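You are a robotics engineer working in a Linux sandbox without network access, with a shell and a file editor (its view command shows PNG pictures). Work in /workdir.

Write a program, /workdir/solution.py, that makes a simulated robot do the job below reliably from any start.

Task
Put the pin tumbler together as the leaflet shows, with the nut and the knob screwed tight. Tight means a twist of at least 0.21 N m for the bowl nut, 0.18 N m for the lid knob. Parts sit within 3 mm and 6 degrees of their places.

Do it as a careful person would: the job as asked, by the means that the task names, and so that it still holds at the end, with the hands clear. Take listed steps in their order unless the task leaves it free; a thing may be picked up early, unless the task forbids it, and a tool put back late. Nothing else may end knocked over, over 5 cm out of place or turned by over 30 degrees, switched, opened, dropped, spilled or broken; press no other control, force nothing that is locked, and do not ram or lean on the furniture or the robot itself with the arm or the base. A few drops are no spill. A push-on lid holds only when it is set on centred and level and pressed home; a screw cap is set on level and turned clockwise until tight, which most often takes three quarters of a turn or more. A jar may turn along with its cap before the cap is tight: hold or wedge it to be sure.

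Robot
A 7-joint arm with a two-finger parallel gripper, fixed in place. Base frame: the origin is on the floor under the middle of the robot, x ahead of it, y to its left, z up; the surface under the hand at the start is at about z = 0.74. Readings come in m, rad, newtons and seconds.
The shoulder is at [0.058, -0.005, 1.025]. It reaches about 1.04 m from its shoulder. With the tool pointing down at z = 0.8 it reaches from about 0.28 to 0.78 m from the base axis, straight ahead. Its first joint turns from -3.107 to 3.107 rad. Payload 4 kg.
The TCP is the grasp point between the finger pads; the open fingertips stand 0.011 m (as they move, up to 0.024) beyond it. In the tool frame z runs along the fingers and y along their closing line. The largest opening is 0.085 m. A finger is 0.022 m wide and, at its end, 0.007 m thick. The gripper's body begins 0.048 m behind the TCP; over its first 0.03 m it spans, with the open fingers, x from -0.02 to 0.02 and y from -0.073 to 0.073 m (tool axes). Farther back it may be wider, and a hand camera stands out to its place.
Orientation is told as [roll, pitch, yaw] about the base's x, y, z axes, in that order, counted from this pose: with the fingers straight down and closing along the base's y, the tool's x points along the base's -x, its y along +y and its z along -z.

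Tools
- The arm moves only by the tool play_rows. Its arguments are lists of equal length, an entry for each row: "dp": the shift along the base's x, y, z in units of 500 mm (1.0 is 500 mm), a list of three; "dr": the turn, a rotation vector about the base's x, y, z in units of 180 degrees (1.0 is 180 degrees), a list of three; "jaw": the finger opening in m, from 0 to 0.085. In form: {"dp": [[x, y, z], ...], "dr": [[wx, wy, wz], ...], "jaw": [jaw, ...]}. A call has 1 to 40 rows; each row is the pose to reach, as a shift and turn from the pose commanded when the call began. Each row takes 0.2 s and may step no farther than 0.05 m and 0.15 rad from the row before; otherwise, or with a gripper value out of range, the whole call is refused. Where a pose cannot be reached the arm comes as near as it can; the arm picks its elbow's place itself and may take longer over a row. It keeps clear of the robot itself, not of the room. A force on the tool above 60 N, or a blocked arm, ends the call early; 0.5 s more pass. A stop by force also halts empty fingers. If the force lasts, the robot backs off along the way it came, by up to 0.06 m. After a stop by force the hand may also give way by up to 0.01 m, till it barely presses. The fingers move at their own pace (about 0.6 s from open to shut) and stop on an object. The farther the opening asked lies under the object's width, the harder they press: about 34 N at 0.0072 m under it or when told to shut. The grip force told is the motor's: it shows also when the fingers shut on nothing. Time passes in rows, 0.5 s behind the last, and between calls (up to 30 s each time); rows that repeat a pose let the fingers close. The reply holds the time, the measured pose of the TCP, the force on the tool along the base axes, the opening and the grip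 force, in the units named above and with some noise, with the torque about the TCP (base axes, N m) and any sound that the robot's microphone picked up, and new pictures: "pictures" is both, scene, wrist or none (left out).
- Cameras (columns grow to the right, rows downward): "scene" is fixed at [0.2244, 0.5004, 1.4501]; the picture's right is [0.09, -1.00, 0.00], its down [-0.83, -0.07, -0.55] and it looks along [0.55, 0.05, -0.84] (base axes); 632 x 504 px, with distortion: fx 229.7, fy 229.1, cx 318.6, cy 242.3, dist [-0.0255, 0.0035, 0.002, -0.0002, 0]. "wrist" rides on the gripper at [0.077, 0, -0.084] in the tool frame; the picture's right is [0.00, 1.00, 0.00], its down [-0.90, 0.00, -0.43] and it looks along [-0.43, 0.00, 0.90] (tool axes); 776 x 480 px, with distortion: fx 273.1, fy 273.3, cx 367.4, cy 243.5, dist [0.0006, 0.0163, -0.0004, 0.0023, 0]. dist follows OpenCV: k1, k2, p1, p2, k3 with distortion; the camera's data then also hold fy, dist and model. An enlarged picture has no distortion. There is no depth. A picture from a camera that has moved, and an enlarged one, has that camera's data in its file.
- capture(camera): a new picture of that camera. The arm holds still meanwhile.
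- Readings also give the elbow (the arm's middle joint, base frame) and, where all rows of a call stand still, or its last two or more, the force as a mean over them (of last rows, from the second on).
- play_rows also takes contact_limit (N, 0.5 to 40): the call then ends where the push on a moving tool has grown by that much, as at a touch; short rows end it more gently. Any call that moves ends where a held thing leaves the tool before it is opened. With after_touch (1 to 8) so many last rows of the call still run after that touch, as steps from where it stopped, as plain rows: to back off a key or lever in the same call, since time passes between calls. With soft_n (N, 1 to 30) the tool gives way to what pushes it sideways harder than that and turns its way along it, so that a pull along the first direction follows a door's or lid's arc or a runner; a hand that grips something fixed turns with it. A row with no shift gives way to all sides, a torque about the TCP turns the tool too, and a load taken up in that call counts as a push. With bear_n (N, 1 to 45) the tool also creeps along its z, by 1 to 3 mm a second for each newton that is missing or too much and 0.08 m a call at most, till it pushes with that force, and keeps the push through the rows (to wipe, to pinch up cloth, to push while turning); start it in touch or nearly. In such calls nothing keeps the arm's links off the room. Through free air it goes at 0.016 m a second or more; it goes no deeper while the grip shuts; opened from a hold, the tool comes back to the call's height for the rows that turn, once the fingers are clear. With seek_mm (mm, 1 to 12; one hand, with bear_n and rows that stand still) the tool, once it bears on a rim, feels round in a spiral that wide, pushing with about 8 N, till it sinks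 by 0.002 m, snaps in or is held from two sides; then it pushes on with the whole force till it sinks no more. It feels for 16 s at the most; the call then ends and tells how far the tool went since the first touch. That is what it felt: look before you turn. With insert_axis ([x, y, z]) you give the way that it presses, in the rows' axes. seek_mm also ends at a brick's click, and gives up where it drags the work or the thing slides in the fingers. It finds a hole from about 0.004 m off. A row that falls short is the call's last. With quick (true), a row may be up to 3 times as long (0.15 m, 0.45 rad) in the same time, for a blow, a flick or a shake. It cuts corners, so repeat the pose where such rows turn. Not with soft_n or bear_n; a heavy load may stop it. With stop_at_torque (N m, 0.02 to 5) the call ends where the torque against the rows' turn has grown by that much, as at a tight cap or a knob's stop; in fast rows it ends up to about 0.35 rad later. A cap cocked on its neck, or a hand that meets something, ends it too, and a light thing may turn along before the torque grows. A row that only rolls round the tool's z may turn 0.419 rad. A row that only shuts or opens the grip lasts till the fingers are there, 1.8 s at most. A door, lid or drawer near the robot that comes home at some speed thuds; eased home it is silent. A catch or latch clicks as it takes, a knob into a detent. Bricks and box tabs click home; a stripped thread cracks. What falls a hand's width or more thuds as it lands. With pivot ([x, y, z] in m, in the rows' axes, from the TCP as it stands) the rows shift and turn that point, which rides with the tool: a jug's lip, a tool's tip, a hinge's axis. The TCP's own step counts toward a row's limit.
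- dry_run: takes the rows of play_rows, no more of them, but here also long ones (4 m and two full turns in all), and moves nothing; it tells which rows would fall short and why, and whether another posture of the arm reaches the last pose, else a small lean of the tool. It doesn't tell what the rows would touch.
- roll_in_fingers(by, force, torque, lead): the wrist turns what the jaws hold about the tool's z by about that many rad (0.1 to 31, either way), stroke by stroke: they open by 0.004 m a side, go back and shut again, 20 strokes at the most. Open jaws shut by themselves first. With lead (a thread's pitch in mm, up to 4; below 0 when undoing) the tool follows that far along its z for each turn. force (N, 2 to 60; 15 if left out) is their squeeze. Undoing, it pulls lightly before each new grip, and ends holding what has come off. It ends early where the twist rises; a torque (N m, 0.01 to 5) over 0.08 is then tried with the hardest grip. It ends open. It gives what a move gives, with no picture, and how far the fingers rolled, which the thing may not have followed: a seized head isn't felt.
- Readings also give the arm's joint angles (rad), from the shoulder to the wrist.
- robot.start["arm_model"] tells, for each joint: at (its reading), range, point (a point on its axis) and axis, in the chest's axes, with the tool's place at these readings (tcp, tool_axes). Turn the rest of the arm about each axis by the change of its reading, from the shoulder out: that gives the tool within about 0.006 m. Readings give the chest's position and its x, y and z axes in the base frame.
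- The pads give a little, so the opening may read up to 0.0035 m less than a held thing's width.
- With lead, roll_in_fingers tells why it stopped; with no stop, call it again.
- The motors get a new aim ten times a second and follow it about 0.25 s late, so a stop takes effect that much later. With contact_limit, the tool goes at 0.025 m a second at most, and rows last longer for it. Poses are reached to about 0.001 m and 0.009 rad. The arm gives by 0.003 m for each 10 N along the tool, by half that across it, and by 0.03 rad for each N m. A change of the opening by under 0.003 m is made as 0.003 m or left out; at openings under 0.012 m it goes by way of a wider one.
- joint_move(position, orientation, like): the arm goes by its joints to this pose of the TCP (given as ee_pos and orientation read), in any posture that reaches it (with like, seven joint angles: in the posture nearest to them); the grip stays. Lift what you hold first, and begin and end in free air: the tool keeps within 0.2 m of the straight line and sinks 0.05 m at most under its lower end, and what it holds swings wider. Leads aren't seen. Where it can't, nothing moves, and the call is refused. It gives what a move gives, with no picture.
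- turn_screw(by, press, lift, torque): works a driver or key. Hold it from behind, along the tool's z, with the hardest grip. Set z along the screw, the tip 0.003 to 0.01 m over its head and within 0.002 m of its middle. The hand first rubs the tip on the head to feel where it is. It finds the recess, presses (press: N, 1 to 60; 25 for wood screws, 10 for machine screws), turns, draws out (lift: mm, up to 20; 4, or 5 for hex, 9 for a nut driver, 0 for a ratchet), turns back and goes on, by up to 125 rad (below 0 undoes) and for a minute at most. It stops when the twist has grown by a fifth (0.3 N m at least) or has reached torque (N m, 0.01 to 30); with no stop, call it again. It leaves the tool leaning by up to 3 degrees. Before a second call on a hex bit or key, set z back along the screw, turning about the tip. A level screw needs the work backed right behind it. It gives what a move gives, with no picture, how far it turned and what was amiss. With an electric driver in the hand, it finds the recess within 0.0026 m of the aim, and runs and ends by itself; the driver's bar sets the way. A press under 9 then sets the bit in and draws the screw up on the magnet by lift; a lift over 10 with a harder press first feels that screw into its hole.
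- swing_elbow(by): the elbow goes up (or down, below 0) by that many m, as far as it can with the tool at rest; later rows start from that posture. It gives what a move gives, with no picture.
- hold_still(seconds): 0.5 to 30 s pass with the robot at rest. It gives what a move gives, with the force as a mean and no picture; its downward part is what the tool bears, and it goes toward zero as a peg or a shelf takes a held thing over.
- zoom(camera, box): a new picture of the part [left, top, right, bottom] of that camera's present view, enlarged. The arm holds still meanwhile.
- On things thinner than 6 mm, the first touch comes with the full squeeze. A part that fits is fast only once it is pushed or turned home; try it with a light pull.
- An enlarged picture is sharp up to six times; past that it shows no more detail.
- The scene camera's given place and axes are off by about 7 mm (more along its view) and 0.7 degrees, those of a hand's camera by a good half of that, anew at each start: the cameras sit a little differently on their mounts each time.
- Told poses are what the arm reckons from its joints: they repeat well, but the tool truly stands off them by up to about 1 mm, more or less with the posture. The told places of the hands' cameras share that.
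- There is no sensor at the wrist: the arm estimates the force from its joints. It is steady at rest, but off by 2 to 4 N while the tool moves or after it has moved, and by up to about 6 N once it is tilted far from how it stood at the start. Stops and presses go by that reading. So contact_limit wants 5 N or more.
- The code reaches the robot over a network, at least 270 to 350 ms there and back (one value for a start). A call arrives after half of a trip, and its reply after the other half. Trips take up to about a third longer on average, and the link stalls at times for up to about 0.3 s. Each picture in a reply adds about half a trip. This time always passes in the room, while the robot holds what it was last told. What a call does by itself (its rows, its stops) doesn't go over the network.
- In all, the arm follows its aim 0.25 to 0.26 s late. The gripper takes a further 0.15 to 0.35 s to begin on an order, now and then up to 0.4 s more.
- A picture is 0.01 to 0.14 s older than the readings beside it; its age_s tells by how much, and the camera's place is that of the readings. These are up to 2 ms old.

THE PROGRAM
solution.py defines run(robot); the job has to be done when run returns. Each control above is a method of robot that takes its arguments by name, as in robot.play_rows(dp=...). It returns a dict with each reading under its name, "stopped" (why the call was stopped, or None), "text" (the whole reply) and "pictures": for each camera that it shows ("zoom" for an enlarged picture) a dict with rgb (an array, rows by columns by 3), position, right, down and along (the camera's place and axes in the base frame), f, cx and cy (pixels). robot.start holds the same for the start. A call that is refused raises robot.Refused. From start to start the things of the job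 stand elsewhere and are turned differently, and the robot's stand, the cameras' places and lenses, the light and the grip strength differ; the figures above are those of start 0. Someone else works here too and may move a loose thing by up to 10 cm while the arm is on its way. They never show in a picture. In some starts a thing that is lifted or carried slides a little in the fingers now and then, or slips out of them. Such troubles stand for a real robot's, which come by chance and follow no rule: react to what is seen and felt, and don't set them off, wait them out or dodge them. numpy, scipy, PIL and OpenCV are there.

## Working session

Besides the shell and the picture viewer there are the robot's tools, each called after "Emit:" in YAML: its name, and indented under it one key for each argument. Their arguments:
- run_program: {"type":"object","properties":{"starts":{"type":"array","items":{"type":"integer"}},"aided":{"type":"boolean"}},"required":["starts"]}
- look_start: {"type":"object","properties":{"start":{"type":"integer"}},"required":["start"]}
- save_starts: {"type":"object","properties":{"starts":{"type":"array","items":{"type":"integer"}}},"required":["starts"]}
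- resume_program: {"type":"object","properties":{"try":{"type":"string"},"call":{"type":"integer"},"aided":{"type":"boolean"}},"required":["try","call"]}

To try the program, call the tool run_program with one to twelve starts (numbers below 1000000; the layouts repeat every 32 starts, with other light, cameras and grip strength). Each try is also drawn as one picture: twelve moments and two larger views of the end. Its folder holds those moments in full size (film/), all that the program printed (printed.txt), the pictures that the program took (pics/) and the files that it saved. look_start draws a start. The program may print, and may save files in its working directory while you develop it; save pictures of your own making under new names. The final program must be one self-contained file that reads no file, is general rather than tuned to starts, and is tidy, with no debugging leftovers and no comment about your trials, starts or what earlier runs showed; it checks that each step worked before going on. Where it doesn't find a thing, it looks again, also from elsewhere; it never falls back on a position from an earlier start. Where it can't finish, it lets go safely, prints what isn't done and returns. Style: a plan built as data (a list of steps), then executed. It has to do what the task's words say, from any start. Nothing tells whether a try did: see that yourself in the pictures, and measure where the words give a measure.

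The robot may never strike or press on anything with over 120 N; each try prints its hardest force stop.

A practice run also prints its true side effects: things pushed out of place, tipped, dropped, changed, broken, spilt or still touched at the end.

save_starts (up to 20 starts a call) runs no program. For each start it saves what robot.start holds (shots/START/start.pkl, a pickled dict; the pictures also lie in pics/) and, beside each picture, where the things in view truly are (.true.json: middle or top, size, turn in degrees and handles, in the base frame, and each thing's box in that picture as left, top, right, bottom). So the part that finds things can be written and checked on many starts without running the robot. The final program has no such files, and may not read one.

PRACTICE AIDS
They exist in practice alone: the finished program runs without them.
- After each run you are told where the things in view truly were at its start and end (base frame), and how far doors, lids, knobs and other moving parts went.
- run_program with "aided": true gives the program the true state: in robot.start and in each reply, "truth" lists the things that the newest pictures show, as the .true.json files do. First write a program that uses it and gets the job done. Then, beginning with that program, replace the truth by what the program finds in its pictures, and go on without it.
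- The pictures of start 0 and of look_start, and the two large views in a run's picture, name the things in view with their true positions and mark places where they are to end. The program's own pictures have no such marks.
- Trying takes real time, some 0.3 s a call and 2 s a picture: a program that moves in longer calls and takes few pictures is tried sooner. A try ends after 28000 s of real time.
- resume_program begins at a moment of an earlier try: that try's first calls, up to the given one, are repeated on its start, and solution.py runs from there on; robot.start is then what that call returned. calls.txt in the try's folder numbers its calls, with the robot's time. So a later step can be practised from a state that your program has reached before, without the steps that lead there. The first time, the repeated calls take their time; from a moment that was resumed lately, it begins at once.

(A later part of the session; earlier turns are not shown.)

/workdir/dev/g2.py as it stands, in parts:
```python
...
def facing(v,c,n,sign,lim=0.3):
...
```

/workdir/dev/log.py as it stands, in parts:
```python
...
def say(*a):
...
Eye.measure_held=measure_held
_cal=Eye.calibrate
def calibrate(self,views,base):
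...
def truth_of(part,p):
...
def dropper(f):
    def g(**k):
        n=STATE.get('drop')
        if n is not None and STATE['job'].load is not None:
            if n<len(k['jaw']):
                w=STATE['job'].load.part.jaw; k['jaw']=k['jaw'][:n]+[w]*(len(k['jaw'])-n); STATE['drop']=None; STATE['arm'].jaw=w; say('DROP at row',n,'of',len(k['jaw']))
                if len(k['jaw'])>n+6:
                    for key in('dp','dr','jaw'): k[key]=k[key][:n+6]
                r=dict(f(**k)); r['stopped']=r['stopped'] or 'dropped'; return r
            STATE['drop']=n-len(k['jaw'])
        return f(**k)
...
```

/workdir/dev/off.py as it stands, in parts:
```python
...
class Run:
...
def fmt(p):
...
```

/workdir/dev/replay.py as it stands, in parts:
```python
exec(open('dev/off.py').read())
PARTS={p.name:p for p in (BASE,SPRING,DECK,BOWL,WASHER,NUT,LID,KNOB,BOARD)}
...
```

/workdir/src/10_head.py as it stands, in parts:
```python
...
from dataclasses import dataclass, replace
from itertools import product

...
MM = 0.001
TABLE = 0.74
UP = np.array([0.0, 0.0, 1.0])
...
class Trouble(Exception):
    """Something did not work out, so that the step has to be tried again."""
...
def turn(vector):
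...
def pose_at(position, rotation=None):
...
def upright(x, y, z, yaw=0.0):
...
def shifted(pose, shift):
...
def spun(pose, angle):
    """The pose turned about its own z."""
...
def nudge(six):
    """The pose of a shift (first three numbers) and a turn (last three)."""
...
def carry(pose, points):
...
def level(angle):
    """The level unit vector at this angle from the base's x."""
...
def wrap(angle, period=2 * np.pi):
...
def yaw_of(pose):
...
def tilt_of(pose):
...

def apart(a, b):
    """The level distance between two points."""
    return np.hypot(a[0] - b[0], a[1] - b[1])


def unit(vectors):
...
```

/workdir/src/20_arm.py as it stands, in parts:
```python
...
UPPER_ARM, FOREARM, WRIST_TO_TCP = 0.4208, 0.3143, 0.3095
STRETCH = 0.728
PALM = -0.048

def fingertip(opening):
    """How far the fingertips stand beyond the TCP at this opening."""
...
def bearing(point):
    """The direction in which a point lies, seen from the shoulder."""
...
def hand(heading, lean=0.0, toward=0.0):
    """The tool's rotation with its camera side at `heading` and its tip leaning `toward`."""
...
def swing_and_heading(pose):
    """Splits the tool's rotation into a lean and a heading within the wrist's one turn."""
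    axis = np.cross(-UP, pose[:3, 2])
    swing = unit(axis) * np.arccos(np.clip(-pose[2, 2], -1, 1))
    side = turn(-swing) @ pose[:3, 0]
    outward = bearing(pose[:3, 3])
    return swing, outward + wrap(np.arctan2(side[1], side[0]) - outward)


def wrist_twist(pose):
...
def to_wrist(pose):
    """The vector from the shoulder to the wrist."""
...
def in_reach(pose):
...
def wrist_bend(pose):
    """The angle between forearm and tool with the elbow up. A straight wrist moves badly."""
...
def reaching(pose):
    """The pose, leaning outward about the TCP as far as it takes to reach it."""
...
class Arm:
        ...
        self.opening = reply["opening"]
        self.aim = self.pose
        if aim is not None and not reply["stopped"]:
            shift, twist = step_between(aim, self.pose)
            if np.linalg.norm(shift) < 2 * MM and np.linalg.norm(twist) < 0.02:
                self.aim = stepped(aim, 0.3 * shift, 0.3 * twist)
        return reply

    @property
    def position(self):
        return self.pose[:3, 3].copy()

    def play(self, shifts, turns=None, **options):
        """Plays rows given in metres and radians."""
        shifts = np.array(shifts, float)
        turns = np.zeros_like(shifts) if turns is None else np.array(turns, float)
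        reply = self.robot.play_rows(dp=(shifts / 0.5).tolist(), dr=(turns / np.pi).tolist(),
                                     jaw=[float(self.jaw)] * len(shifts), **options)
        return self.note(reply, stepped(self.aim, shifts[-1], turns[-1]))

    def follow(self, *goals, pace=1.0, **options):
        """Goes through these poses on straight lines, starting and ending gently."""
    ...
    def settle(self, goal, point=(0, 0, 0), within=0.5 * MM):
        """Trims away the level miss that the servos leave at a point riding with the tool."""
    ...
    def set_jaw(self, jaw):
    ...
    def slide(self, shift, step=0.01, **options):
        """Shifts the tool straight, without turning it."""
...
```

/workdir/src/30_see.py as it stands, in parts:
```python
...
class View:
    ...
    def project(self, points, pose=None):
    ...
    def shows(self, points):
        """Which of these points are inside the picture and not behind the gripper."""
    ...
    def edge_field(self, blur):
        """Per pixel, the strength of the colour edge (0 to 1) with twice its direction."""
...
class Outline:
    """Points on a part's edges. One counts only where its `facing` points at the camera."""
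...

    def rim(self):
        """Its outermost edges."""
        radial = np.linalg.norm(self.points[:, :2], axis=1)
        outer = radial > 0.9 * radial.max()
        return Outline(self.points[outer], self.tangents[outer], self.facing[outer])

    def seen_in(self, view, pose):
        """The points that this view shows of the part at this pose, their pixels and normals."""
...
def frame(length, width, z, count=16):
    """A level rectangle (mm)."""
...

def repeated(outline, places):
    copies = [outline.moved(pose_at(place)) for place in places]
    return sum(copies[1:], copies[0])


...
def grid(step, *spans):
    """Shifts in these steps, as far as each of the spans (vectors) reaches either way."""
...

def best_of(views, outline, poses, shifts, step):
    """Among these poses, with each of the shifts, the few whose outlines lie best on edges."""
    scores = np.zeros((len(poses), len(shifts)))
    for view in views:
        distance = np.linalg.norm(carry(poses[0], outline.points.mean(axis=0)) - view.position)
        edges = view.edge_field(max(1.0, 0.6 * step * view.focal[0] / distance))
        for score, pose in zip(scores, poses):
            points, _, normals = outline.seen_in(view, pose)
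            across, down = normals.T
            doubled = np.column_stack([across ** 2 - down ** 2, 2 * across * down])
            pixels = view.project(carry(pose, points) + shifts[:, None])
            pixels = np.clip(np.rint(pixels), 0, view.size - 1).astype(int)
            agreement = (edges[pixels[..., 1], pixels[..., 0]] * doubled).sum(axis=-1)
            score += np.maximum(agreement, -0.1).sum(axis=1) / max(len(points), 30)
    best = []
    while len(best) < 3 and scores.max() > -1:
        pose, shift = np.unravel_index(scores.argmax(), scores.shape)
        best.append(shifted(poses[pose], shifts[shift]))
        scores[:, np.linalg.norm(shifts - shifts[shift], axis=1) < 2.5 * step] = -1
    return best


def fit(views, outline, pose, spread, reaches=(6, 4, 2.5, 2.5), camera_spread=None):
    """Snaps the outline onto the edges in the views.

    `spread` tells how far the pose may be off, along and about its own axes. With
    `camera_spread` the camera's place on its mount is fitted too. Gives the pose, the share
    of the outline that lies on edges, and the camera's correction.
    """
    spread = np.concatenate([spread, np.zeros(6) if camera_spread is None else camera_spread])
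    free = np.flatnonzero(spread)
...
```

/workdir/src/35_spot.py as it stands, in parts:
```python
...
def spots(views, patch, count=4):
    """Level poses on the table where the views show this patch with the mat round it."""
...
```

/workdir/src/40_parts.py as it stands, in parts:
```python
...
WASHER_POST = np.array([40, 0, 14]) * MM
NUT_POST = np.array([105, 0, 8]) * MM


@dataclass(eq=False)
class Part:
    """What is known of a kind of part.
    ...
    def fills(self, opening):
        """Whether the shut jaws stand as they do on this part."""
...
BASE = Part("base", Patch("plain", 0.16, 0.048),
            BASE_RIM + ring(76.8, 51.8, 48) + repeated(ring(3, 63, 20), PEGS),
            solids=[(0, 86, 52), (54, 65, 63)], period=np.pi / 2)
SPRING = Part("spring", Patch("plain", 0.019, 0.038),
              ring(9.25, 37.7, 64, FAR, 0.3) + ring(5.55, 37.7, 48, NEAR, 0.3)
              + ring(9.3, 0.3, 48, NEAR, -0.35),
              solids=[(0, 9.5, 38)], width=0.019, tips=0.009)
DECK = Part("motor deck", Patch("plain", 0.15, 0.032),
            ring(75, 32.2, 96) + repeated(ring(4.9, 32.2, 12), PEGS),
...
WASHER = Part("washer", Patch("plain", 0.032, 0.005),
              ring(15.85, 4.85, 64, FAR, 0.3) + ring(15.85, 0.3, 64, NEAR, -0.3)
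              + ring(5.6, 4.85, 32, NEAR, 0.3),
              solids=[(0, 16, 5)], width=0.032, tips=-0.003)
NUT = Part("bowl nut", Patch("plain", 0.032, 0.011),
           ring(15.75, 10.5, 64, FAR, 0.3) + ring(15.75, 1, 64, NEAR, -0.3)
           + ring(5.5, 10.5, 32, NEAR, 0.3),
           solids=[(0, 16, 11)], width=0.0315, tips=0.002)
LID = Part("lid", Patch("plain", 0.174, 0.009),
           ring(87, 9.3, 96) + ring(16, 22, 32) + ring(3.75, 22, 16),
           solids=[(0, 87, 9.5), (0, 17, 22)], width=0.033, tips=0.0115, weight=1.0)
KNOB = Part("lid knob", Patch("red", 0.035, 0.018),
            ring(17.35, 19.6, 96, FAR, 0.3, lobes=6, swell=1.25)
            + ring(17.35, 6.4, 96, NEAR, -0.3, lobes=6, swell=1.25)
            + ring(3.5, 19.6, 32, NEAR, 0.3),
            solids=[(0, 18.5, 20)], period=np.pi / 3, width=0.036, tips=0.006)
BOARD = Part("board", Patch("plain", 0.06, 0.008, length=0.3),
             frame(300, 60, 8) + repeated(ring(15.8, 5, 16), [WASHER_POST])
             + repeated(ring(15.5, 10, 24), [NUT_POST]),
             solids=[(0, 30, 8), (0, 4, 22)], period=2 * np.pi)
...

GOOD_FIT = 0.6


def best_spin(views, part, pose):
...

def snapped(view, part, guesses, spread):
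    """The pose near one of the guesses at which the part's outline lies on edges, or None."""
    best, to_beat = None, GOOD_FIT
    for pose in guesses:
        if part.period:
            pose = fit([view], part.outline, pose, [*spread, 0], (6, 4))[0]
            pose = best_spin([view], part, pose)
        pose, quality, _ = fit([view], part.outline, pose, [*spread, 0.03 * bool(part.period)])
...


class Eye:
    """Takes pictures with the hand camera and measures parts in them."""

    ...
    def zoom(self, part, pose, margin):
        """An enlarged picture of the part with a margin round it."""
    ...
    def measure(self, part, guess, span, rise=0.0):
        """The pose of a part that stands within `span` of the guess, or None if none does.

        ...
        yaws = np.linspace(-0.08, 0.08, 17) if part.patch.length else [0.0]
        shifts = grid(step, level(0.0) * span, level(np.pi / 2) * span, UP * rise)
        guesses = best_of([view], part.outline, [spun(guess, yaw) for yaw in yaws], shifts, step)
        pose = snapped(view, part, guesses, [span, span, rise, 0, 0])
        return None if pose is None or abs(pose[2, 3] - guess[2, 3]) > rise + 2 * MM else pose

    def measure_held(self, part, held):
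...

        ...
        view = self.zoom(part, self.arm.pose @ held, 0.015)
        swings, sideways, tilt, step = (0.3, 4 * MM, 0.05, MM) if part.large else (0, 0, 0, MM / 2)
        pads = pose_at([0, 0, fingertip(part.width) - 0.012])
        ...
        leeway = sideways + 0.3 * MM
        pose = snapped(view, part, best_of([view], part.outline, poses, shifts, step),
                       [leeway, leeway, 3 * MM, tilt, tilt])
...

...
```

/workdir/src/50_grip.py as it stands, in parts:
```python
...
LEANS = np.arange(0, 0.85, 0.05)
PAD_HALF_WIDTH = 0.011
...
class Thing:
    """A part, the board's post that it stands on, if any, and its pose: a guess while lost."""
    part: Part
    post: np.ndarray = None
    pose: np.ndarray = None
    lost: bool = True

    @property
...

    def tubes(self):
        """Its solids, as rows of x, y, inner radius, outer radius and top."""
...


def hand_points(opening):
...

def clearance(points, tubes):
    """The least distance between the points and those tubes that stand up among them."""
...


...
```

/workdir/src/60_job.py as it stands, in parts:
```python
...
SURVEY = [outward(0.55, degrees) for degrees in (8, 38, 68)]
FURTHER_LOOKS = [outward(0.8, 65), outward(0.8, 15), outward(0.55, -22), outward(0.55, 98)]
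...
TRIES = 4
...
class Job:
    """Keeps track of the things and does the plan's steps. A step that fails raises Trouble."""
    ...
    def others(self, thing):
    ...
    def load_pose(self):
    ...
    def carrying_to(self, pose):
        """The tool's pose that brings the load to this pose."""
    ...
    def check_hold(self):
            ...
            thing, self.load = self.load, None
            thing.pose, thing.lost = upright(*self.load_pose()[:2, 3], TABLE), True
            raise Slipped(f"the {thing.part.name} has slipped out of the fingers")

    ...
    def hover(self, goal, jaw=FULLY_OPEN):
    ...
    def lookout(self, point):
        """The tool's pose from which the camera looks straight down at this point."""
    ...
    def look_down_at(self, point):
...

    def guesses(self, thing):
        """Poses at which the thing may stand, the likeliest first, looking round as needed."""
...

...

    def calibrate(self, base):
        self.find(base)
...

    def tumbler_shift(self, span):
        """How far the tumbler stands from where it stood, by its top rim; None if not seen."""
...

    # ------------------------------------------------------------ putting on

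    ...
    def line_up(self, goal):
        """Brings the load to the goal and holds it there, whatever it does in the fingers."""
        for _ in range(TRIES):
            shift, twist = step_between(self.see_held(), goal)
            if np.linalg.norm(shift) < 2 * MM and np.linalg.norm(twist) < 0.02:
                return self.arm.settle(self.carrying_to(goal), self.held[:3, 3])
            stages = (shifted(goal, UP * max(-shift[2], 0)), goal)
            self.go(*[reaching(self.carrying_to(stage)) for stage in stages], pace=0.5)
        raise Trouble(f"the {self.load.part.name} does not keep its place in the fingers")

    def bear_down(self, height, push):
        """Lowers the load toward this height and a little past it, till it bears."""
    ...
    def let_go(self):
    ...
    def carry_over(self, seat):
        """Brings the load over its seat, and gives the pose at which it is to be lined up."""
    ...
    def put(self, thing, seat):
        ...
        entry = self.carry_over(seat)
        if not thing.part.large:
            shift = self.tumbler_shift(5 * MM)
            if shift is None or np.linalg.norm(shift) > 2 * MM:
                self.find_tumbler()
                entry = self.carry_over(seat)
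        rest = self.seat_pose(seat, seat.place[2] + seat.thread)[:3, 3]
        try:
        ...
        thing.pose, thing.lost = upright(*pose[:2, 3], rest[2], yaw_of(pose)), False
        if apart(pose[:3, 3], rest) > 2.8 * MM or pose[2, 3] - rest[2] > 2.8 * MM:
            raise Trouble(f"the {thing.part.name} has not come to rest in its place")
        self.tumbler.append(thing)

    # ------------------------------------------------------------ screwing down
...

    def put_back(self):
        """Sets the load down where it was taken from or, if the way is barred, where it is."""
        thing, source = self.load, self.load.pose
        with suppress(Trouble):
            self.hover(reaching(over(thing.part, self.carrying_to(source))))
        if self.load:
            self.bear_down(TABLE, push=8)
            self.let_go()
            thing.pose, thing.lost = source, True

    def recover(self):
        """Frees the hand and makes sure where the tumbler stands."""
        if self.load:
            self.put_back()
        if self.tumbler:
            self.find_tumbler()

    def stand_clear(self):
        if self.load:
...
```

```bash
cd /workdir; cp -r src src_v15; python - <<'E'
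import re
def sub(f,a,b):
    s=open(f).read(); assert s.count(a)==1,(f,a,s.count(a)); open(f,'w').write(s.replace(a,b))

# ---- head
sub('src/10_head.py','''def apart(a, b):''','''def swing_of(axis):
    """The shortest turn that leads from straight up to this axis."""
    return unit(np.cross(UP, axis)) * np.arccos(np.clip(axis[2], -1, 1))


def apart(a, b):''')
sub('src/20_arm.py','''    axis = np.cross(-UP, pose[:3, 2])
    swing = unit(axis) * np.arccos(np.clip(-pose[2, 2], -1, 1))
''','''    swing = swing_of(-pose[:3, 2])
''')

# ---- see
sub('src/30_see.py','''    def rim(self):
        """Its outermost edges."""
        radial = np.linalg.norm(self.points[:, :2], axis=1)
        outer = radial > 0.9 * radial.max()
        return Outline(self.points[outer], self.tangents[outer], self.facing[outer])
''','''    def __getitem__(self, which):
        return Outline(self.points[which], self.tangents[which], self.facing[which])

    def rim(self):
        """Its outermost edges."""
        radial = np.linalg.norm(self.points[:, :2], axis=1)
        return self[radial > 0.9 * radial.max()]
''')
s=open('src/30_see.py').read()
a=s.index('def best_of('); b=s.index('def fit(')
s=s[:a]+'''def edge_scores(views, outline, poses, shifts, step):
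    """How well (up to 1) the outline lies on edges, for each pose with each of the shifts."""
    scores = np.zeros((len(poses), len(shifts)))
    for view in views:
        distance = np.linalg.norm(carry(poses[0], outline.points.mean(axis=0)) - view.position)
        edges = view.edge_field(max(1.0, 0.6 * step * view.focal[0] / distance))
        for score, pose in zip(scores, poses):
            points, _, normals = outline.seen_in(view, pose)
            across, down = normals.T
            doubled = np.column_stack([across ** 2 - down ** 2, 2 * across * down])
            pixels = view.project(carry(pose, points) + shifts[:, None])
            pixels = np.clip(np.rint(pixels), 0, view.size - 1).astype(int)
            agreement = (edges[pixels[..., 1], pixels[..., 0]] * doubled).sum(axis=-1)
            score += np.maximum(agreement, -0.1).sum(axis=1) / max(len(points), 30)
    return scores / len(views)


def best_of(views, outline, poses, shifts, step, count=3, spacing=0.0):
    """Among these poses, with each of the shifts, the few whose outlines lie best on edges."""
    scores, best = edge_scores(views, outline, poses, shifts, step), []
    while len(best) < count and scores.max() > -1:
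        pose, shift = np.unravel_index(scores.argmax(), scores.shape)
        best.append(shifted(poses[pose], shifts[shift]))
        scores[:, np.linalg.norm(shifts - shifts[shift], axis=1) < spacing + 2.5 * step] = -1
    return best


'''+s[b:]
open('src/30_see.py','w').write(s)
E
cat > dev/s1.py <<'E'
exec(open('dev/off.py').read())
def stripes():
    pts=grid(3*MM,[16.5*MM,0,0],[0,4*MM,0])+UP*17*MM
    return Outline(pts,np.tile(unit(np.array([SL,1,0])),(len(pts),1)),0*pts)
for d,ns,c in (('runs/016_start2',(33,38),[.469,.243,.74]),('runs/016_start4',(33,32),[.6,.084,.748])):
  r=Run(d); views=[r.view(n) for n in ns]
  if 'start4' in d: views=views[:1]
  for SL in (-.15,0,.15):
   for name,o in (('stripes',stripes()),('both',stripes()+frame(38,18,10,6))):
    for step in (2.5*MM,):
      t=time.time(); poses=[upright(c[0]+.01,c[1]+.03,z,y) for z in (.74,.748,.756) for y in np.arange(0,np.pi,.2)]
      sh=grid(step,[.1,0,0],[0,.1,0]); b=best_of(views,o,poses,sh,step,3,.02)
      print(d,SL,name,step,[(fmt(p)[:-9],edge_scores(views,o,[p],np.zeros((1,3)),step).round(2).item()) for p in b],round(time.time()-t,1))
E
python dev/s1.py
```

```text
runs/016_start2 -0.15 stripes 0.0025 [('[449. 203. 740.] yaw 103.1', 0.33), ('[441.5 288.  756. ] yaw 57.3', 0.32), ('[519. 293. 756.] yaw 114.6', 0.32)] 3.0
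runs/016_start2 -0.15 both 0.0025 [('[451.5 200.5 748. ] yaw 114.6', 0.28), ('[471.5 308.  740. ] yaw 91.7', 0.27), ('[469.  240.5 740. ] yaw 68.8', 0.26)] 4.6
runs/016_start2 0 stripes 0.0025 [('[451.5 203.  756. ] yaw 114.6', 0.33), ('[439.  290.5 756. ] yaw 68.8', 0.32), ('[519. 293. 756.] yaw 114.6', 0.32)] 3.1
runs/016_start2 0 both 0.0025 [('[451.5 200.5 748. ] yaw 114.6', 0.28), ('[471.5 308.  740. ] yaw 91.7', 0.27), ('[471.5 243.  740. ] yaw 68.8', 0.27)] 4.9
runs/016_start2 0.15 stripes 0.0025 [('[439. 288. 756.] yaw 80.2', 0.33), ('[519. 293. 756.] yaw 126.1', 0.32), ('[449.  205.5 740. ] yaw 114.6', 0.32)] 3.1
runs/016_start2 0.15 both 0.0025 [('[474. 308. 740.] yaw 103.1', 0.27), ('[451.5 200.5 748. ] yaw 114.6', 0.27), ('[476.5 185.5 740. ] yaw 45.8', 0.26)] 4.8
runs/016_start4 -0.15 stripes 0.0025 [('[597.5  76.5 740. ] yaw 103.1', 0.5), ('[602.5  36.5 748. ] yaw 22.9', 0.0), ('[622.5  14.  740. ] yaw 11.5', 0.0)] 1.7
runs/016_start4 -0.15 both 0.0025 [('[600.   81.5 748. ] yaw 114.6', 0.46), ('[597.5  46.5 748. ] yaw 22.9', 0.04), ('[610.   16.5 740. ] yaw 22.9', 0.0)] 2.5
runs/016_start4 0 stripes 0.0025 [('[600.  74. 740.] yaw 114.6', 0.55), ('[602.5  36.5 748. ] yaw 22.9', 0.0), ('[622.5  14.  740. ] yaw 22.9', 0.0)] 1.7
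runs/016_start4 0 both 0.0025 [('[600.   81.5 748. ] yaw 114.6', 0.48), ('[597.5  46.5 748. ] yaw 22.9', 0.04), ('[610.   16.5 740. ] yaw 22.9', 0.0)] 2.5
runs/016_start4 0.15 stripes 0.0025 [('[597.5  84.  748. ] yaw 114.6', 0.49), ('[600.   41.5 748. ] yaw 34.4', 0.0), ('[615.  14. 756.] yaw 34.4', 0.0)] 1.8
runs/016_start4 0.15 both 0.0025 [('[600.   81.5 748. ] yaw 114.6', 0.48), ('[600.   41.5 748. ] yaw 34.4', 0.0), ('[612.5  14.  748. ] yaw 34.4', 0.0)] 2.5
```

```bash
cd /workdir; cat > dev/s1.py <<'E'
exec(open('dev/off.py').read())
def stripes():
    pts=grid(2*MM,[18*MM,0,0],[0,6*MM,0]); pts[:,2]=9.5*MM+np.sqrt((8.5*MM)**2-pts[:,1]**2)
    return Outline(pts,np.tile(unit(np.array([SL,1,0])),(len(pts),1)),0*pts)
for d,ns,c in (('runs/016_start2',(33,38),[.469,.243,.74]),('runs/016_start4',(33,32),[.6,.084,.748])):
  r=Run(d); views=[r.view(n) for n in ns]
  if 'start4' in d: views=views[:1]
  for SL in (-.15,0,.15):
   for name,o in (('stripes',stripes()[::2]),):
    for step in (.8*MM,1.2*MM):
      t=time.time(); poses=[upright(c[0]+.01,c[1]+.03,z,y) for z in (.74,.748,.756) for y in np.arange(0,np.pi,.15)]
      sh=grid(2*MM,[.07,0,0],[0,.07,0]); b=best_of(views,o,poses,sh,step,3,.03)
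      print(d,SL,name,step,[(fmt(p)[:-9],edge_scores(views,o,[p],np.zeros((1,3)),step).round(2).item()) for p in b],round(time.time()-t,1))
E
python dev/s1.py; grep -h "coil spring" -A12 runs/016_start2/pics/096_zoom*.json | head -5
```

```text
runs/016_start2 -0.15 stripes 0.0008 [('[467. 243. 740.] yaw 68.8', 0.39), ('[471. 301. 748.] yaw 85.9', 0.2), ('[521. 309. 740.] yaw 111.7', 0.19)] 5.0
runs/016_start2 -0.15 stripes 0.0012 [('[467. 241. 740.] yaw 68.8', 0.38), ('[471. 301. 748.] yaw 85.9', 0.25), ('[515. 299. 748.] yaw 111.7', 0.24)] 5.0
runs/016_start2 0 stripes 0.0008 [('[467. 243. 740.] yaw 68.8', 0.39), ('[467. 301. 748.] yaw 85.9', 0.2), ('[515. 299. 748.] yaw 120.3', 0.19)] 5.1
runs/016_start2 0 stripes 0.0012 [('[469. 251. 740.] yaw 77.3', 0.37), ('[439. 291. 756.] yaw 68.8', 0.25), ('[473. 297. 748.] yaw 94.5', 0.25)] 5.2
runs/016_start2 0.15 stripes 0.0008 [('[469. 251. 740.] yaw 77.3', 0.36), ('[459. 219. 740.] yaw 77.3', 0.21), ('[475. 299. 756.] yaw 103.1', 0.2)] 5.0
runs/016_start2 0.15 stripes 0.0012 [('[469. 251. 740.] yaw 77.3', 0.36), ('[477. 301. 740.] yaw 111.7', 0.24), ('[437. 291. 756.] yaw 77.3', 0.25)] 4.8
runs/016_start4 -0.15 stripes 0.0008 [('[602.  82. 740.] yaw 111.7', 0.37), ('[598.  50. 756.] yaw 17.2', 0.0), ('[632.  44. 740.] yaw 25.8', 0.0)] 2.5
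runs/016_start4 -0.15 stripes 0.0012 [('[602.  82. 740.] yaw 111.7', 0.38), ('[600.  46. 756.] yaw 17.2', 0.0), ('[634.  44. 756.] yaw 17.2', 0.0)] 2.4
runs/016_start4 0 stripes 0.0008 [('[598.  86. 740.] yaw 111.7', 0.39), ('[598.  46. 748.] yaw 25.8', 0.0), ('[632.  44. 740.] yaw 25.8', 0.0)] 2.4
runs/016_start4 0 stripes 0.0012 [('[602.  82. 740.] yaw 111.7', 0.38), ('[598.  46. 748.] yaw 25.8', 0.0), ('[632.  44. 740.] yaw 25.8', 0.0)] 2.4
runs/016_start4 0.15 stripes 0.0008 [('[598.  86. 740.] yaw 111.7', 0.37), ('[598.  50. 756.] yaw 34.4', 0.0), ('[632.  44. 740.] yaw 25.8', 0.0)] 2.4
runs/016_start4 0.15 stripes 0.0012 [('[604.  76. 740.] yaw 120.3', 0.39), ('[594.  44. 748.] yaw 25.8', 0.0), ('[630.  48. 748.] yaw 34.4', 0.0)] 2.3
```

```bash
cd /workdir; python - <<'E'
def sub(f,a,b):
    s=open(f).read(); assert s.count(a)==1,(f,a,s.count(a)); open(f,'w').write(s.replace(a,b))
def between(f,a,b,new):
    s=open(f).read(); i=s.index(a); j=s.index(b,i) if b else len(s); open(f,'w').write(s[:i]+new+s[j:])

sub('src/30_see.py','''def repeated(outline, places):''','''def coils(length, radius):
    """The stripes across the top of a spring (mm) that lies along x."""
    points = grid(2 * MM, level(0.0) * length / 2 * MM, level(np.pi / 2) * 0.65 * radius * MM)[::2]
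    tangents = np.tile(level(np.pi / 2 + 0.08), (len(points), 1))
    return Outline(points + UP * 1.8 * radius * MM, tangents, np.zeros_like(points))


def repeated(outline, places):''')
sub('src/30_see.py','''def edge_scores(''','''def level_grid(step, span):
    return grid(step, level(0.0) * span, level(np.pi / 2) * span)


def edge_scores(''')

f='src/40_parts.py'
sub(f,'''DECK = Part(''','''SPRING_ON_ITS_SIDE = coils(36, 9.5)
DECK = Part(''')
between(f,'def snapped(','class Eye:','''def snapped(views, part, guesses, spread):
    """The pose near one of the guesses at which the part's outline lies on edges, or None."""
    best, to_beat = None, GOOD_FIT
    for pose in guesses:
        if part.period:
            pose = best_spin(views, part, fit(views, part.outline, pose, [*spread, 0], (6, 4))[0])
        pose, quality, _ = fit(views, part.outline, pose, [*spread, 0.03 * bool(part.period)])
        if quality > to_beat:
            best, to_beat = pose, quality + 0.05
    return best


def sightings(views, part, point, top):
    """Poses, level or leaning and at any height up to `top`, of such parts round the point."""
    step, sway = (5 * MM, 0.16) if part.large else (2.5 * MM, 0.45)
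    middle = part.outline.points.mean(axis=0)
    poses = [pose_at(middle + [*point[:2], z], turn(swing)) @ pose_at(-middle)
             for z in np.arange(TABLE, top, 3 * step)
             for swing in level_grid(sway, 0.8) if np.linalg.norm(swing) < 0.85]
    shifts = level_grid(step, SEARCH_SPAN)
    for guess in best_of(views, part.outline[::3], poses, shifts, step, 8, part.radius):
        pose = snapped(views, part, [guess], [step, step, 3 * step, sway, sway])
        if pose is not None and tilt_of(pose) * max(part.radius, part.height) < 2.5 * MM:
            pose = snapped(views, part, [upright(*pose[:3, 3], yaw_of(pose))], [MM, MM, MM, 0, 0])
        if pose is not None and pose[2, 3] > TABLE - 3 * MM:
            yield pose


def toppled_spring(views, point, top):
    """The pose of a spring that lies on its side near the point, or None."""
    poses = [upright(*point[:2], z, yaw)
             for z in np.arange(TABLE, top, 4 * MM) for yaw in np.arange(0, np.pi, 0.15)]
    pose = best_of(views, SPRING_ON_ITS_SIDE, poses, level_grid(3 * MM, SEARCH_SPAN), MM)[0]
    if edge_scores(views, SPRING_ON_ITS_SIDE, [pose], np.zeros((1, 3)), MM).max() < 0.27:
        return None
    return pose @ nudge([-SPRING.height / 2, 0, SPRING.radius, 0, np.pi / 2, 0])


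''')
sub(f,'GOOD_FIT = 0.6\n','GOOD_FIT = 0.6\nSEARCH_SPAN = 0.12\n')
sub(f,'snapped(view, part, guesses, [span','snapped([view], part, guesses, [span')
sub(f,'''        pose = snapped(view, part, best_of([view]''','''        pose = snapped([view], part, best_of([view]''')
sub(f,'(0.3, 4 * MM, 0.05, MM)','(0.6, 4 * MM, 0.05, MM)')

f='src/50_grip.py'
sub(f,'''    """A part, the board's post that it stands on, if any, and its pose: a guess while lost."""
    part: Part
    post: np.ndarray = None
    pose: np.ndarray = None
    lost: bool = True
''','''    """A part and its pose, which is a guess while it is `lost`.

    `post` is its place on the board while it stands there, `home` where it was first taken from.
    """
    part: Part
    post: np.ndarray = None
    pose: np.ndarray = None
    home: np.ndarray = None
    lost: bool = False
''')
between(f,'def clearance(',None,'''def crowding(tool, opening, tubes):
    """From 0 to 1, how near the hand comes to the table or to tubes that reach up to it."""
    points = carry(tool, hand_points(opening))
    lowest = points[:, 2].min()
    x, y, inner, outer, top = tubes[tubes[:, 4] > lowest].T[..., None]
    radial = np.hypot(points[:, 0] - x, points[:, 1] - y)
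    beside = np.maximum(np.maximum(inner - radial, radial - outer), 0)
    gap = np.hypot(beside, np.maximum(points[:, 2] - top, 0)).min(initial=0.015)
    return 1.0 if lowest < TABLE - 3 * MM else (1 - gap / 0.015) ** 2


def strain(tool):
    """How badly a pose suits the arm: twisted, stretched, folded or with a straight wrist."""
    span = np.linalg.norm(to_wrist(tool))
    beyond = max(span - STRETCH + 0.004, FOLD - span, 0)
    return abs(wrist_twist(tool)) + 500 * beyond + 10 * max(0.5 - wrist_bend(tool), 0)


def grip_on(thing, pose, twist, lean=0.0, side=0):
    """The tool's pose for holding the thing, with the tip leaning toward the camera's side."""
    part, heading = thing.part, bearing(pose[:3, 3]) + twist
    rotation = hand(heading, lean, heading)
    across, closing, along = rotation.T
    tips = max(part.tips, part.height - 0.034 * np.cos(lean) + 0.010 * np.sin(lean))
    if thing.post is None:
        tips = max(tips, MM)
    behind = max(5 * MM, PAD_HALF_WIDTH * np.cos(lean) * (1 - np.sin(lean)))
    corner = UP * tips - level(heading) * behind + closing * side * part.off_axis
    grip = pose_at(corner + PAD_HALF_WIDTH * across - fingertip(part.width) * along, rotation)
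    return nudge([*pose[:3, 3], *swing_of(pose[:3, 2])]) @ grip


def over(part, grip):
    """The grip, raised till the fingertips are above the part."""
    return shifted(grip, UP * (part.height - part.tips + 0.012))


def level_twists(pose):
    """The wrist's twists at which the jaws close level on a part that leans or lies like this."""
    twists = wrap(np.arctan2(pose[1, 2], pose[0, 2]) - bearing(pose[:3, 3]) + np.array([0, np.pi]))
    return twists[abs(twists) < 2.7]


def choose_grip(thing, goal, tubes):
    """The grip that clears the tubes and reaches both thing and goal with the least lean."""
    sides = (1, -1) if thing.part.off_axis else (0,)
    leans = [lean for lean in LEANS
             if any(in_reach(shifted(grip_on(thing, goal, twist, lean, side), UP * 0.005))
                    for twist in TWISTS for side in sides)]
    options = []
    for twist, side in product(level_twists(thing.pose) if thing.leaning else TWISTS, sides):
        for lean in leans:
            grip = grip_on(thing, thing.pose, twist, lean, side)
            if in_reach(over(thing.part, grip)):
                crowded = crowding(grip, thing.part.jaw, tubes)
                options.append((4 * lean + 0.15 * abs(twist) + 6 * crowded, grip))
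                if crowded < 0.5:
                    break
    if not options:
        raise Trouble(f"the {thing.part.name} is out of reach")
    return min(options, key=lambda option: option[0])[1]


def choose_turnover(thing, tubes):
    """For a part on its side: the grip, the part's pose in it and its pose once stood up."""
    part, options = thing.part, []
    middle = carry(thing.pose, UP * part.height / 2)
    floor = middle[2] - part.radius
    for twist, lean in product(level_twists(thing.pose), (-np.pi / 6, np.pi / 3)):
        heading = bearing(middle) + twist
        head = level(heading) * -np.sign(lean)
        lying = nudge([*(middle - head * part.height / 2), *swing_of(head)])
        rotation = hand(heading, lean, heading)
        grip = pose_at(middle + head * 3 * MM - rotation[:, 2] * 0.015, rotation)
        grip = shifted(grip, UP * (floor + MM - carry(grip, hand_points(part.width))[:, 2].min()))
        held = np.linalg.inv(grip) @ lying
        for yaw in np.arange(0, 2 * np.pi, 0.3):
            stood = upright(*middle[:2], floor, yaw)
            cost = sum(strain(tool) + 20 * crowding(tool, part.jaw, tubes)
                       for tool in (grip, stood @ np.linalg.inv(held)))
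            options.append((cost, grip, held, stood))
    return min(options, key=lambda option: option[0])[1:]


def choose_yaw(goal, held, period):
    """The goal, turned by a whole number of periods, at which the arm holds the part best."""
    return min((spun(goal, yaw) for yaw in np.arange(0, 2 * np.pi, period or 0.1)),
               key=lambda pose: strain(pose @ np.linalg.inv(held)))


''')
sub(f,'''    def tubes(self):''','''    @property
    def leaning(self):
        return tilt_of(self.pose) > 0.01

    def tubes(self):''')
sub('src/20_arm.py','STRETCH = 0.728\n','FOLD, STRETCH = 0.33, 0.728\n')

f='src/60_job.py'
sub(f,'''            thing.pose, thing.lost = upright(*self.load_pose()[:2, 3], TABLE), True
''','''            here = self.load_pose()[:3, 3]
            here += (thing.position - here) * min(1.0, 0.06 / (apart(thing.position, here) + MM))
            thing.pose, thing.lost = upright(*here[:2], TABLE), True
''')
between(f,'    def guesses(self, thing):','    def calibrate(self, base):','''    def looks(self, *first):
        """Pictures from above these points, and then from all over the table."""
        return ([self.look_down_at(point)] for point in (*first, *FURTHER_LOOKS, *SURVEY))

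    def taken(self, thing, pose):
        """Whether another thing is known to stand there, or to show a like top there."""
        own = np.array(replace(thing, pose=pose).tubes())[:, None]
        x, y, _, outer, top = np.moveaxis(abs(own - self.tubes(thing)), -1, 0)
        alike = (np.maximum(np.hypot(x, y), 2 * outer) < 0.4 * own[..., 3]) & (top < 3 * MM)
        return alike.any() or any(
            apart(pose[:3, 3], other.position) < 0.7 * min(thing.part.radius, other.part.radius)
            and abs(pose[2, 3] - other.position[2]) < 3 * MM for other in self.others(thing))

    def find(self, thing):
        """Measures a thing that stands on the mat, looking round for it as far as needed."""
        part = thing.part
        known = thing.pose is not None
        looks = self.looks(thing.position) if known else chain([self.overview], self.looks())
        for guess in chain([thing.pose] * known,
                           (spot for views in looks for spot in spots(views, part.patch))):
            if self.taken(thing, guess):
                continue
            self.hover(self.lookout(guess[:3, 3]))
            pose = self.eye.measure(part, guess, min(0.03, part.radius), self.eye.doubt)
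            if pose is not None:
                thing.pose = upright(*pose[:2, 3], TABLE, yaw_of(pose))
                for rider in self.things.values():
                    if part is BOARD and rider.post is not None:
                        rider.pose = thing.pose @ pose_at(rider.post)
                return
        raise Trouble(f"the {part.name} is nowhere to be seen")

    def search_round(self, thing, point):
        """The thing's pose near this point, seen from two sides, or None."""
        part, ahead = thing.part, level(bearing(point))
        views = []
        for side in (-0.1, 0.1):
            self.hover(self.lookout(point - 0.05 * ahead + side * np.cross(UP, ahead)))
            views.append(self.eye.zoom(part, upright(*point[:2], TABLE), SEARCH_SPAN))
        x, y, _, outer, top = self.tubes(thing).T
        near = np.hypot(x - point[0], y - point[1]) < SEARCH_SPAN + outer
        top = max(top[near].max(initial=TABLE) + 0.01, TABLE + part.radius)
        for pose in sightings(views, part, point, top):
            if not self.taken(thing, pose):
                return pose
        return toppled_spring(views, point, top) if part is SPRING else None

    def search(self, thing):
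        """Finds a part again that has fallen or been moved, however it lies."""
        if thing.post is not None:
            self.find(self.things["board"])
        last = thing.position
        spotted = (spot[:3, 3] for views in self.looks(last)
                   for spot in spots(views, thing.part.patch, 2) if not self.taken(thing, spot))
        around = last + 0.11 * level(bearing(last) + np.array([-0.5, 0.5, 1, 0]) * np.pi)
        for point in chain([last], around, spotted):
            pose = self.search_round(thing, point)
            if pose is not None:
                thing.pose, thing.post, thing.lost = pose, None, False
                return
        raise Trouble(f"the {thing.part.name} is nowhere to be seen")

''')
between(f,'    def tumbler_shift(self, span):','    # ------------------------------------------------------------ putting on','''    def tumbler_move(self, span):
        """The shift and turn that the tumbler has had, by its top rim; None if it is not seen."""
        top = [thing for thing in self.tumbler if thing.part.large][-1]
        part = replace(top.part, outline=top.part.outline.rim(), period=0.0)
        if top.part is BASE and span > 0.01:
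            places = carry(np.linalg.inv(top.pose), [thing.position for thing in self.tumbler[1:]])
            part = replace(BASE, outline=part.outline + repeated(SPRING.outline, places))
        pose = self.eye.measure(part, top.pose, span)
        return None if pose is None else pose @ np.linalg.inv(top.pose)

    def tumbler_stays(self, move):
        middle = self.tumbler[0].position
        return move is not None and apart(carry(move, middle), middle) < 2 * MM

    def find_tumbler(self):
        base = self.tumbler[0]
        if self.tumbler == [base]:
            return self.find(base)
        self.hover(self.lookout(base.position))
        move = self.tumbler_move(0.11)
        if move is None:
            raise Trouble("the tumbler does not show where it stood")
        if not self.tumbler_stays(move):
            for thing in self.tumbler:
                thing.pose = move @ thing.pose

    # ------------------------------------------------------------ picking up

    def close_round(self, part, grip):
        """Lowers the open fingers round the part, feeling for anything in their way."""
        above = shifted(grip, UP * (self.arm.position[2] - grip[2, 3]))
        if self.arm.follow(above, grip, pace=0.25, contact_limit=12)["stopped"]:
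            if self.arm.position[2] > grip[2, 3] + 4 * MM:
                raise Trouble(f"the fingers do not get round the {part.name}")
            self.arm.slide(UP * 2 * MM)
        self.arm.settle(grip, within=MM)

    def grasp(self, thing, grip):
        thing.lost = True
        self.close_round(thing.part, grip)
        self.arm.set_jaw(0.0)
        if not thing.part.fills(self.arm.opening):
            self.arm.set_jaw(thing.part.jaw)
            raise Trouble(f"the fingers have missed the {thing.part.name}")
        self.load, thing.post = thing, None

    def stand_up(self, thing):
        """Takes a part that lies on its side and stands it up on the spot."""
        grip, held, stood = choose_turnover(thing, self.tubes(thing))
        self.hover(over(thing.part, grip), thing.part.jaw)
        self.grasp(thing, grip)
        self.held = held
        self.hover(self.carrying_to(shifted(stood, UP * 0.015)))
        self.bear_down(stood[2, 3], push=6)
        self.let_go()

    def approach(self, thing, goal):
        """Brings the open hand over the thing and gives the grip, as seen from there."""
        for _ in range(TRIES):
            if thing.lost:
                self.search(thing)
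            if tilt_of(thing.pose) > 1.2:
                self.stand_up(thing)
                continue
            grip = choose_grip(thing, goal, self.tubes(thing))
            self.hover(over(thing.part, grip), thing.part.jaw)
            pose = self.eye.measure(thing.part, thing.pose, 6 * MM)
            if pose is not None:
                grip, thing.pose = shifted(grip, pose[:3, 3] - thing.position), pose
            if pose is not None or thing.pose is unseen:
                return grip
            thing.lost = True
        raise Trouble(f"the {thing.part.name} does not show from near by")

    def pick(self, thing, goal):
        self.grasp(thing, self.approach(thing, goal))
        pose = self.eye.measure(thing.part, thing.pose, 8 * MM if thing.part.large else 4 * MM)
        thing.pose = thing.pose if pose is None else pose
        thing.home = thing.pose if thing.home is None else thing.home
        self.held = np.linalg.inv(self.arm.pose) @ thing.pose

''')
sub(f,'''        for _ in range(TRIES):
            if thing.lost:
                self.search(thing)
            if tilt_of(thing.pose) > 1.2:
                self.stand_up(thing)
                continue
''','''        for _ in range(TRIES):
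            searched = thing.lost
            if searched:
                self.search(thing)
            if tilt_of(thing.pose) > 1.2:
                self.stand_up(thing)
                continue
''')
sub(f,'''            if pose is not None or thing.pose is unseen:
                return grip
            thing.lost = True
        raise Trouble(f"the {thing.part.name} does not show from near by")''','''            if pose is not None or searched:
                return grip
            thing.lost = True
        raise Trouble(f"the {thing.part.name} does not stay upright")''')
sub(f,'''        if not thing.part.large:
            shift = self.tumbler_shift(5 * MM)
            if shift is None or np.linalg.norm(shift) > 2 * MM:
                self.find_tumbler()
                entry = self.carry_over(seat)
''','''        if not thing.part.large and not self.tumbler_stays(self.tumbler_move(5 * MM)):
            self.find_tumbler()
            entry = self.carry_over(seat)
''')
between(f,'    def put_back(self):','    def stand_clear(self):','''    def put_back(self):
        """Sets the load down at its home or, if the way is barred, where it is."""
        thing = self.load
        with suppress(Trouble):
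            self.hover(reaching(over(thing.part, self.carrying_to(thing.home))))
        if self.load:
            self.bear_down(TABLE, push=8)
            self.let_go()

    def recover(self):
        """Frees the hand and looks whether the tumbler still stands where it stood."""
        if self.load:
            self.put_back()
        if self.tumbler:
            with suppress(Trouble):
                self.find_tumbler()

''')
sub('src/10_head.py','from itertools import product','from itertools import chain, product')
sub('src/40_parts.py','''
    def rim(self):
        """The part as it shows when others stand on it."""
        return replace(self, outline=self.outline.rim(), period=0.0)
''','')
E
grep -n "lost" src/*.py
```

```text
src/50_grip.py:12:    """A part and its pose, which is a guess while it is `lost`.
src/50_grip.py:20:    lost: bool = False
src/60_job.py:69:            thing.pose, thing.lost = upright(*here[:2], TABLE), True
src/60_job.py:188:                thing.pose, thing.post, thing.lost = pose, None, False
src/60_job.py:252:        thing.lost = True
src/60_job.py:273:            searched = thing.lost
src/60_job.py:286:            thing.lost = True
src/60_job.py:379:        thing.pose, thing.lost = upright(*pose[:2, 3], rest[2], yaw_of(pose)), False
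```

```bash
cd /workdir; cat > dev/ed.py <<'E'
def sub(f,a,b):
    s=open(f).read(); assert s.count(a)==1,(f,a,s.count(a)); open(f,'w').write(s.replace(a,b))
def between(f,a,b,new):
    s=open(f).read(); i=s.index(a); j=s.index(b,i) if b else len(s); open(f,'w').write(s[:i]+new+s[j:])
E
python - <<'E'
exec(open('dev/ed.py').read())
f='src/60_job.py'
between(f,'    def tumbler_move(self, span):','    # ------------------------------------------------------------ picking up','''    def top_rim(self):
        """The topmost large thing of the tumbler, and its part as far as that always shows."""
        top = [thing for thing in self.tumbler if thing.part.large][-1]
        return top, replace(top.part, outline=top.part.outline.rim(), period=0.0)

    def tumbler_stays(self):
        top, part = self.top_rim()
        pose = self.eye.measure(part, top.pose, 5 * MM)
        return pose is not None and apart(pose[:3, 3], top.position) < 2 * MM

    def find_tumbler(self):
        top, part = self.top_rim()
        if self.tumbler == [top]:
            return self.find(top)
        if top.part is BASE:
            places = carry(np.linalg.inv(top.pose), [thing.position for thing in self.tumbler[1:]])
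            part = replace(BASE, outline=part.outline + repeated(SPRING.outline, places))
        self.hover(self.lookout(top.position))
        pose = self.eye.measure(part, top.pose, 0.11)
        if pose is None:
            raise Trouble("the tumbler does not show where it stood")
        if apart(pose[:3, 3], top.position) > 2 * MM:
            move = pose @ np.linalg.inv(top.pose)
            for thing in self.tumbler:
                thing.pose = move @ thing.pose

''')
sub(f,'not self.tumbler_stays(self.tumbler_move(5 * MM))','not self.tumbler_stays()')
sub(f,'''            and abs(pose[2, 3] - other.position[2]) < 3 * MM for other in self.others(thing))''',
'''            and abs(pose[2, 3] - other.position[2]) < 3 * MM
            for other in self.others(thing) if not other.lost)''')
sub(f,'''        thing.home = thing.pose if thing.home is None else thing.home
''','')
sub(f,'''        self.load, thing.post = thing, None
''','''        self.load, thing.post = thing, None
        thing.home = thing.pose if thing.home is None else thing.home
''')
sub(f,'''        thing.pose, thing.lost = upright(*pose[:2, 3], rest[2], yaw_of(pose)), False
        if apart(pose[:3, 3], rest) > 2.8 * MM or pose[2, 3] - rest[2] > 2.8 * MM:
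            raise Trouble(f"the {thing.part.name} has not come to rest in its place")
''','''        if apart(pose[:3, 3], rest) > 2.8 * MM or pose[2, 3] - rest[2] > 2.8 * MM:
            raise Trouble(f"the {thing.part.name} has not come to rest in its place")
        thing.pose, thing.lost = upright(*pose[:2, 3], rest[2], yaw_of(pose)), False
''')
f='src/40_parts.py'
sub(f,'''            pose = snapped(views, part, [upright(*pose[:3, 3], yaw_of(pose))], [MM, MM, MM, 0, 0])
''','''            height = next((z for z in SHELVES if abs(z - pose[2, 3]) < 2.5 * MM), pose[2, 3])
            pose = upright(*pose[:2, 3], height, yaw_of(pose))
''')
sub(f,'''NUT_POST = np.array([105, 0, 8]) * MM
''','''NUT_POST = np.array([105, 0, 8]) * MM
SHELVES = TABLE + np.array([0, NUT_POST[2], WASHER_POST[2]])
''')
sub(f,'''        shifts = grid(step, level(0.0) * span, level(np.pi / 2) * span, UP * rise)
''','''        shifts = grid(step, level(0.0) * span, level(np.pi / 2) * span, UP * rise)
''')
# dev log
sub('dev/log.py','''_cal=Eye.calibrate''','''_sr=Job.search_round
def search_round(self,thing,point):
    STATE['qs']=[]; t=_time.process_time(); p=_sr(self,thing,point)
    say(' SEARCH #%d'%STATE['pics'],thing.part.name,'at',point*1000,'q',STATE['qs'],fmt(p),truth_of(thing.part,pose_at(point) if p is None else p),'cpu %.0f'%(_time.process_time()-t)); return p
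Job.search_round=search_round
_cal=Eye.calibrate''')
sub('dev/log.py','''                if len(k['jaw'])>n+6:
                    for key in('dp','dr','jaw'): k[key]=k[key][:n+6]''','''                if len(k['jaw'])>n+4:
                    for key in('dp','dr','jaw'): k[key]=k[key][:n+4]''')
E
cat > dev/s2.py <<'E'
exec(open('dev/off.py').read())
C=[('016_start1',(28,33),SPRING,[.49,.24],'491 217 748 / 504 263 740'),
('016_start2',(38,43),WASHER,[.52,.12],'522 75 t26'),
('016_start11',(44,53),NUT,[.56,.2],'584 123 t33'),
('016_start11',(44,53),KNOB,[.56,.25],'578 227 t47 (53 only)'),
('016_start11',(39,44),WASHER,[.52,.3],'528 270 790'),
('016_start1',(53,65),LID,[.5,.42],'544 380 t27'),
('016_start1',(65,64),DECK,[.4,.46],'336 496 t45'),
('016_start4',(67,66),DECK,[.45,.38],'397 393 t24'),
]
for d,ns,part,pt,tr in C:
    r=Run('runs/'+d); views=[r.view(n) for n in ns]
    if part is KNOB: views=views[1:]
    t=time.time(); print(d,part.name,tr,[v.position for v in views]); 
    for p in sightings(views,part,np.array([*pt,.74]),.83): print('    ',fmt(p))
    print('   %.0f s'%(time.time()-t))
E
python dev/s2.py
```

```text
016_start1 spring 491 217 748 / 504 263 740 [array([0.47, 0.28, 1.14]), array([0.48, 0.35, 1.14])]
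     [491.95 216.24 748.  ] yaw 0.0 tilt 0.0
     [459.17 220.4  748.  ] yaw 0.0 tilt 0.0
     [484.08 188.56 748.  ] yaw 0.0 tilt 0.0
     [505.31 245.7  742.64] yaw 0.0 tilt 26.6
   7 s
016_start2 washer 522 75 t26 [array([0.51, 0.2 , 1.15]), array([0.58, 0.03, 1.15])]
     [521.73  75.26 756.28] yaw -2.4 tilt 25.8
   6 s
016_start11 bowl nut 584 123 t33 [array([0.54, 0.25, 1.14]), array([0.51, 0.33, 1.14])]
     [526.45 267.6  784.98] yaw -0.5 tilt 0.0
   7 s
016_start11 lid knob 578 227 t47 (53 only) [array([0.51, 0.33, 1.14])]
     [583.72 222.65 747.95] yaw 4.9 tilt 47.4
   6 s
016_start11 washer 528 270 790 [array([0.51, 0.34, 1.14]), array([0.54, 0.25, 1.14])]
     [526.73 268.34 790.38] yaw 0.0 tilt 0.0
   8 s
016_start1 lid 544 380 t27 [array([0.47, 0.45, 1.14]), array([0.47, 0.45, 1.14])]
     [541.03 383.77 776.45] yaw 0.2 tilt 27.4
   17 s
016_start1 motor deck 336 496 t45 [array([0.47, 0.45, 1.14]), array([0.47, 0.45, 1.14])]
     [472.64 446.63 778.15] yaw 0.0 tilt 7.1
     [386.75 476.28 767.92] yaw 2.2 tilt 43.4
   16 s
016_start4 motor deck 397 393 t24 [array([0.54, 0.38, 1.15]), array([0.54, 0.38, 1.15])]
     [543.17 375.66 778.27] yaw -0.2 tilt 5.6
     [427.25 392.65 751.49] yaw 0.4 tilt 23.6
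   14 s
```

```bash
cd /workdir; python - <<'E'
exec(open('dev/ed.py').read())
f='src/60_job.py'
sub(f,'''        for pose in sightings(views, part, point, top):
            if not self.taken(thing, pose):
                return pose
        return toppled_spring(views, point, top) if part is SPRING else None
''','''        poses = [pose for pose in sightings(views, part, point, top) if not self.taken(thing, pose)]
        pose = snapped(views, part, poses, [MM, MM, 0, 0, 0])
        return toppled_spring(views, point, top) if pose is None and part is SPRING else pose
''')
sub(f,'''        alike = (np.maximum(np.hypot(x, y), 2 * outer) < 0.4 * own[..., 3]) & (top < 3 * MM)
''','''        alike = np.max([np.hypot(x, y), 2 * outer, 4 * top - 6 * MM], axis=0) < 0.4 * own[..., 3]
''')
E
cat > dev/extra_drop.py <<'E'


STATE['cap']=1700
_att2=attempt
def attempt(job,step):
    if 'rng' not in STATE: STATE['rng']=np.random.default_rng(int(job.arm.robot.start['ee_pos'][0]*1e4)+SEED)
    STATE['drop']=int(STATE['rng'].integers(*ROWS)) if step[0] is Job.put and (ONLY is None or step[1].split()[0] in ONLY) else None
    return _att2(job,step)
SEED=1; ROWS=(4,19); ONLY=None
E
cat src/*.py dev/log.py dev/extra_drop.py > solution.py; python -c "import solution"; rm -f log.txt
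```

```text
(no output)
```

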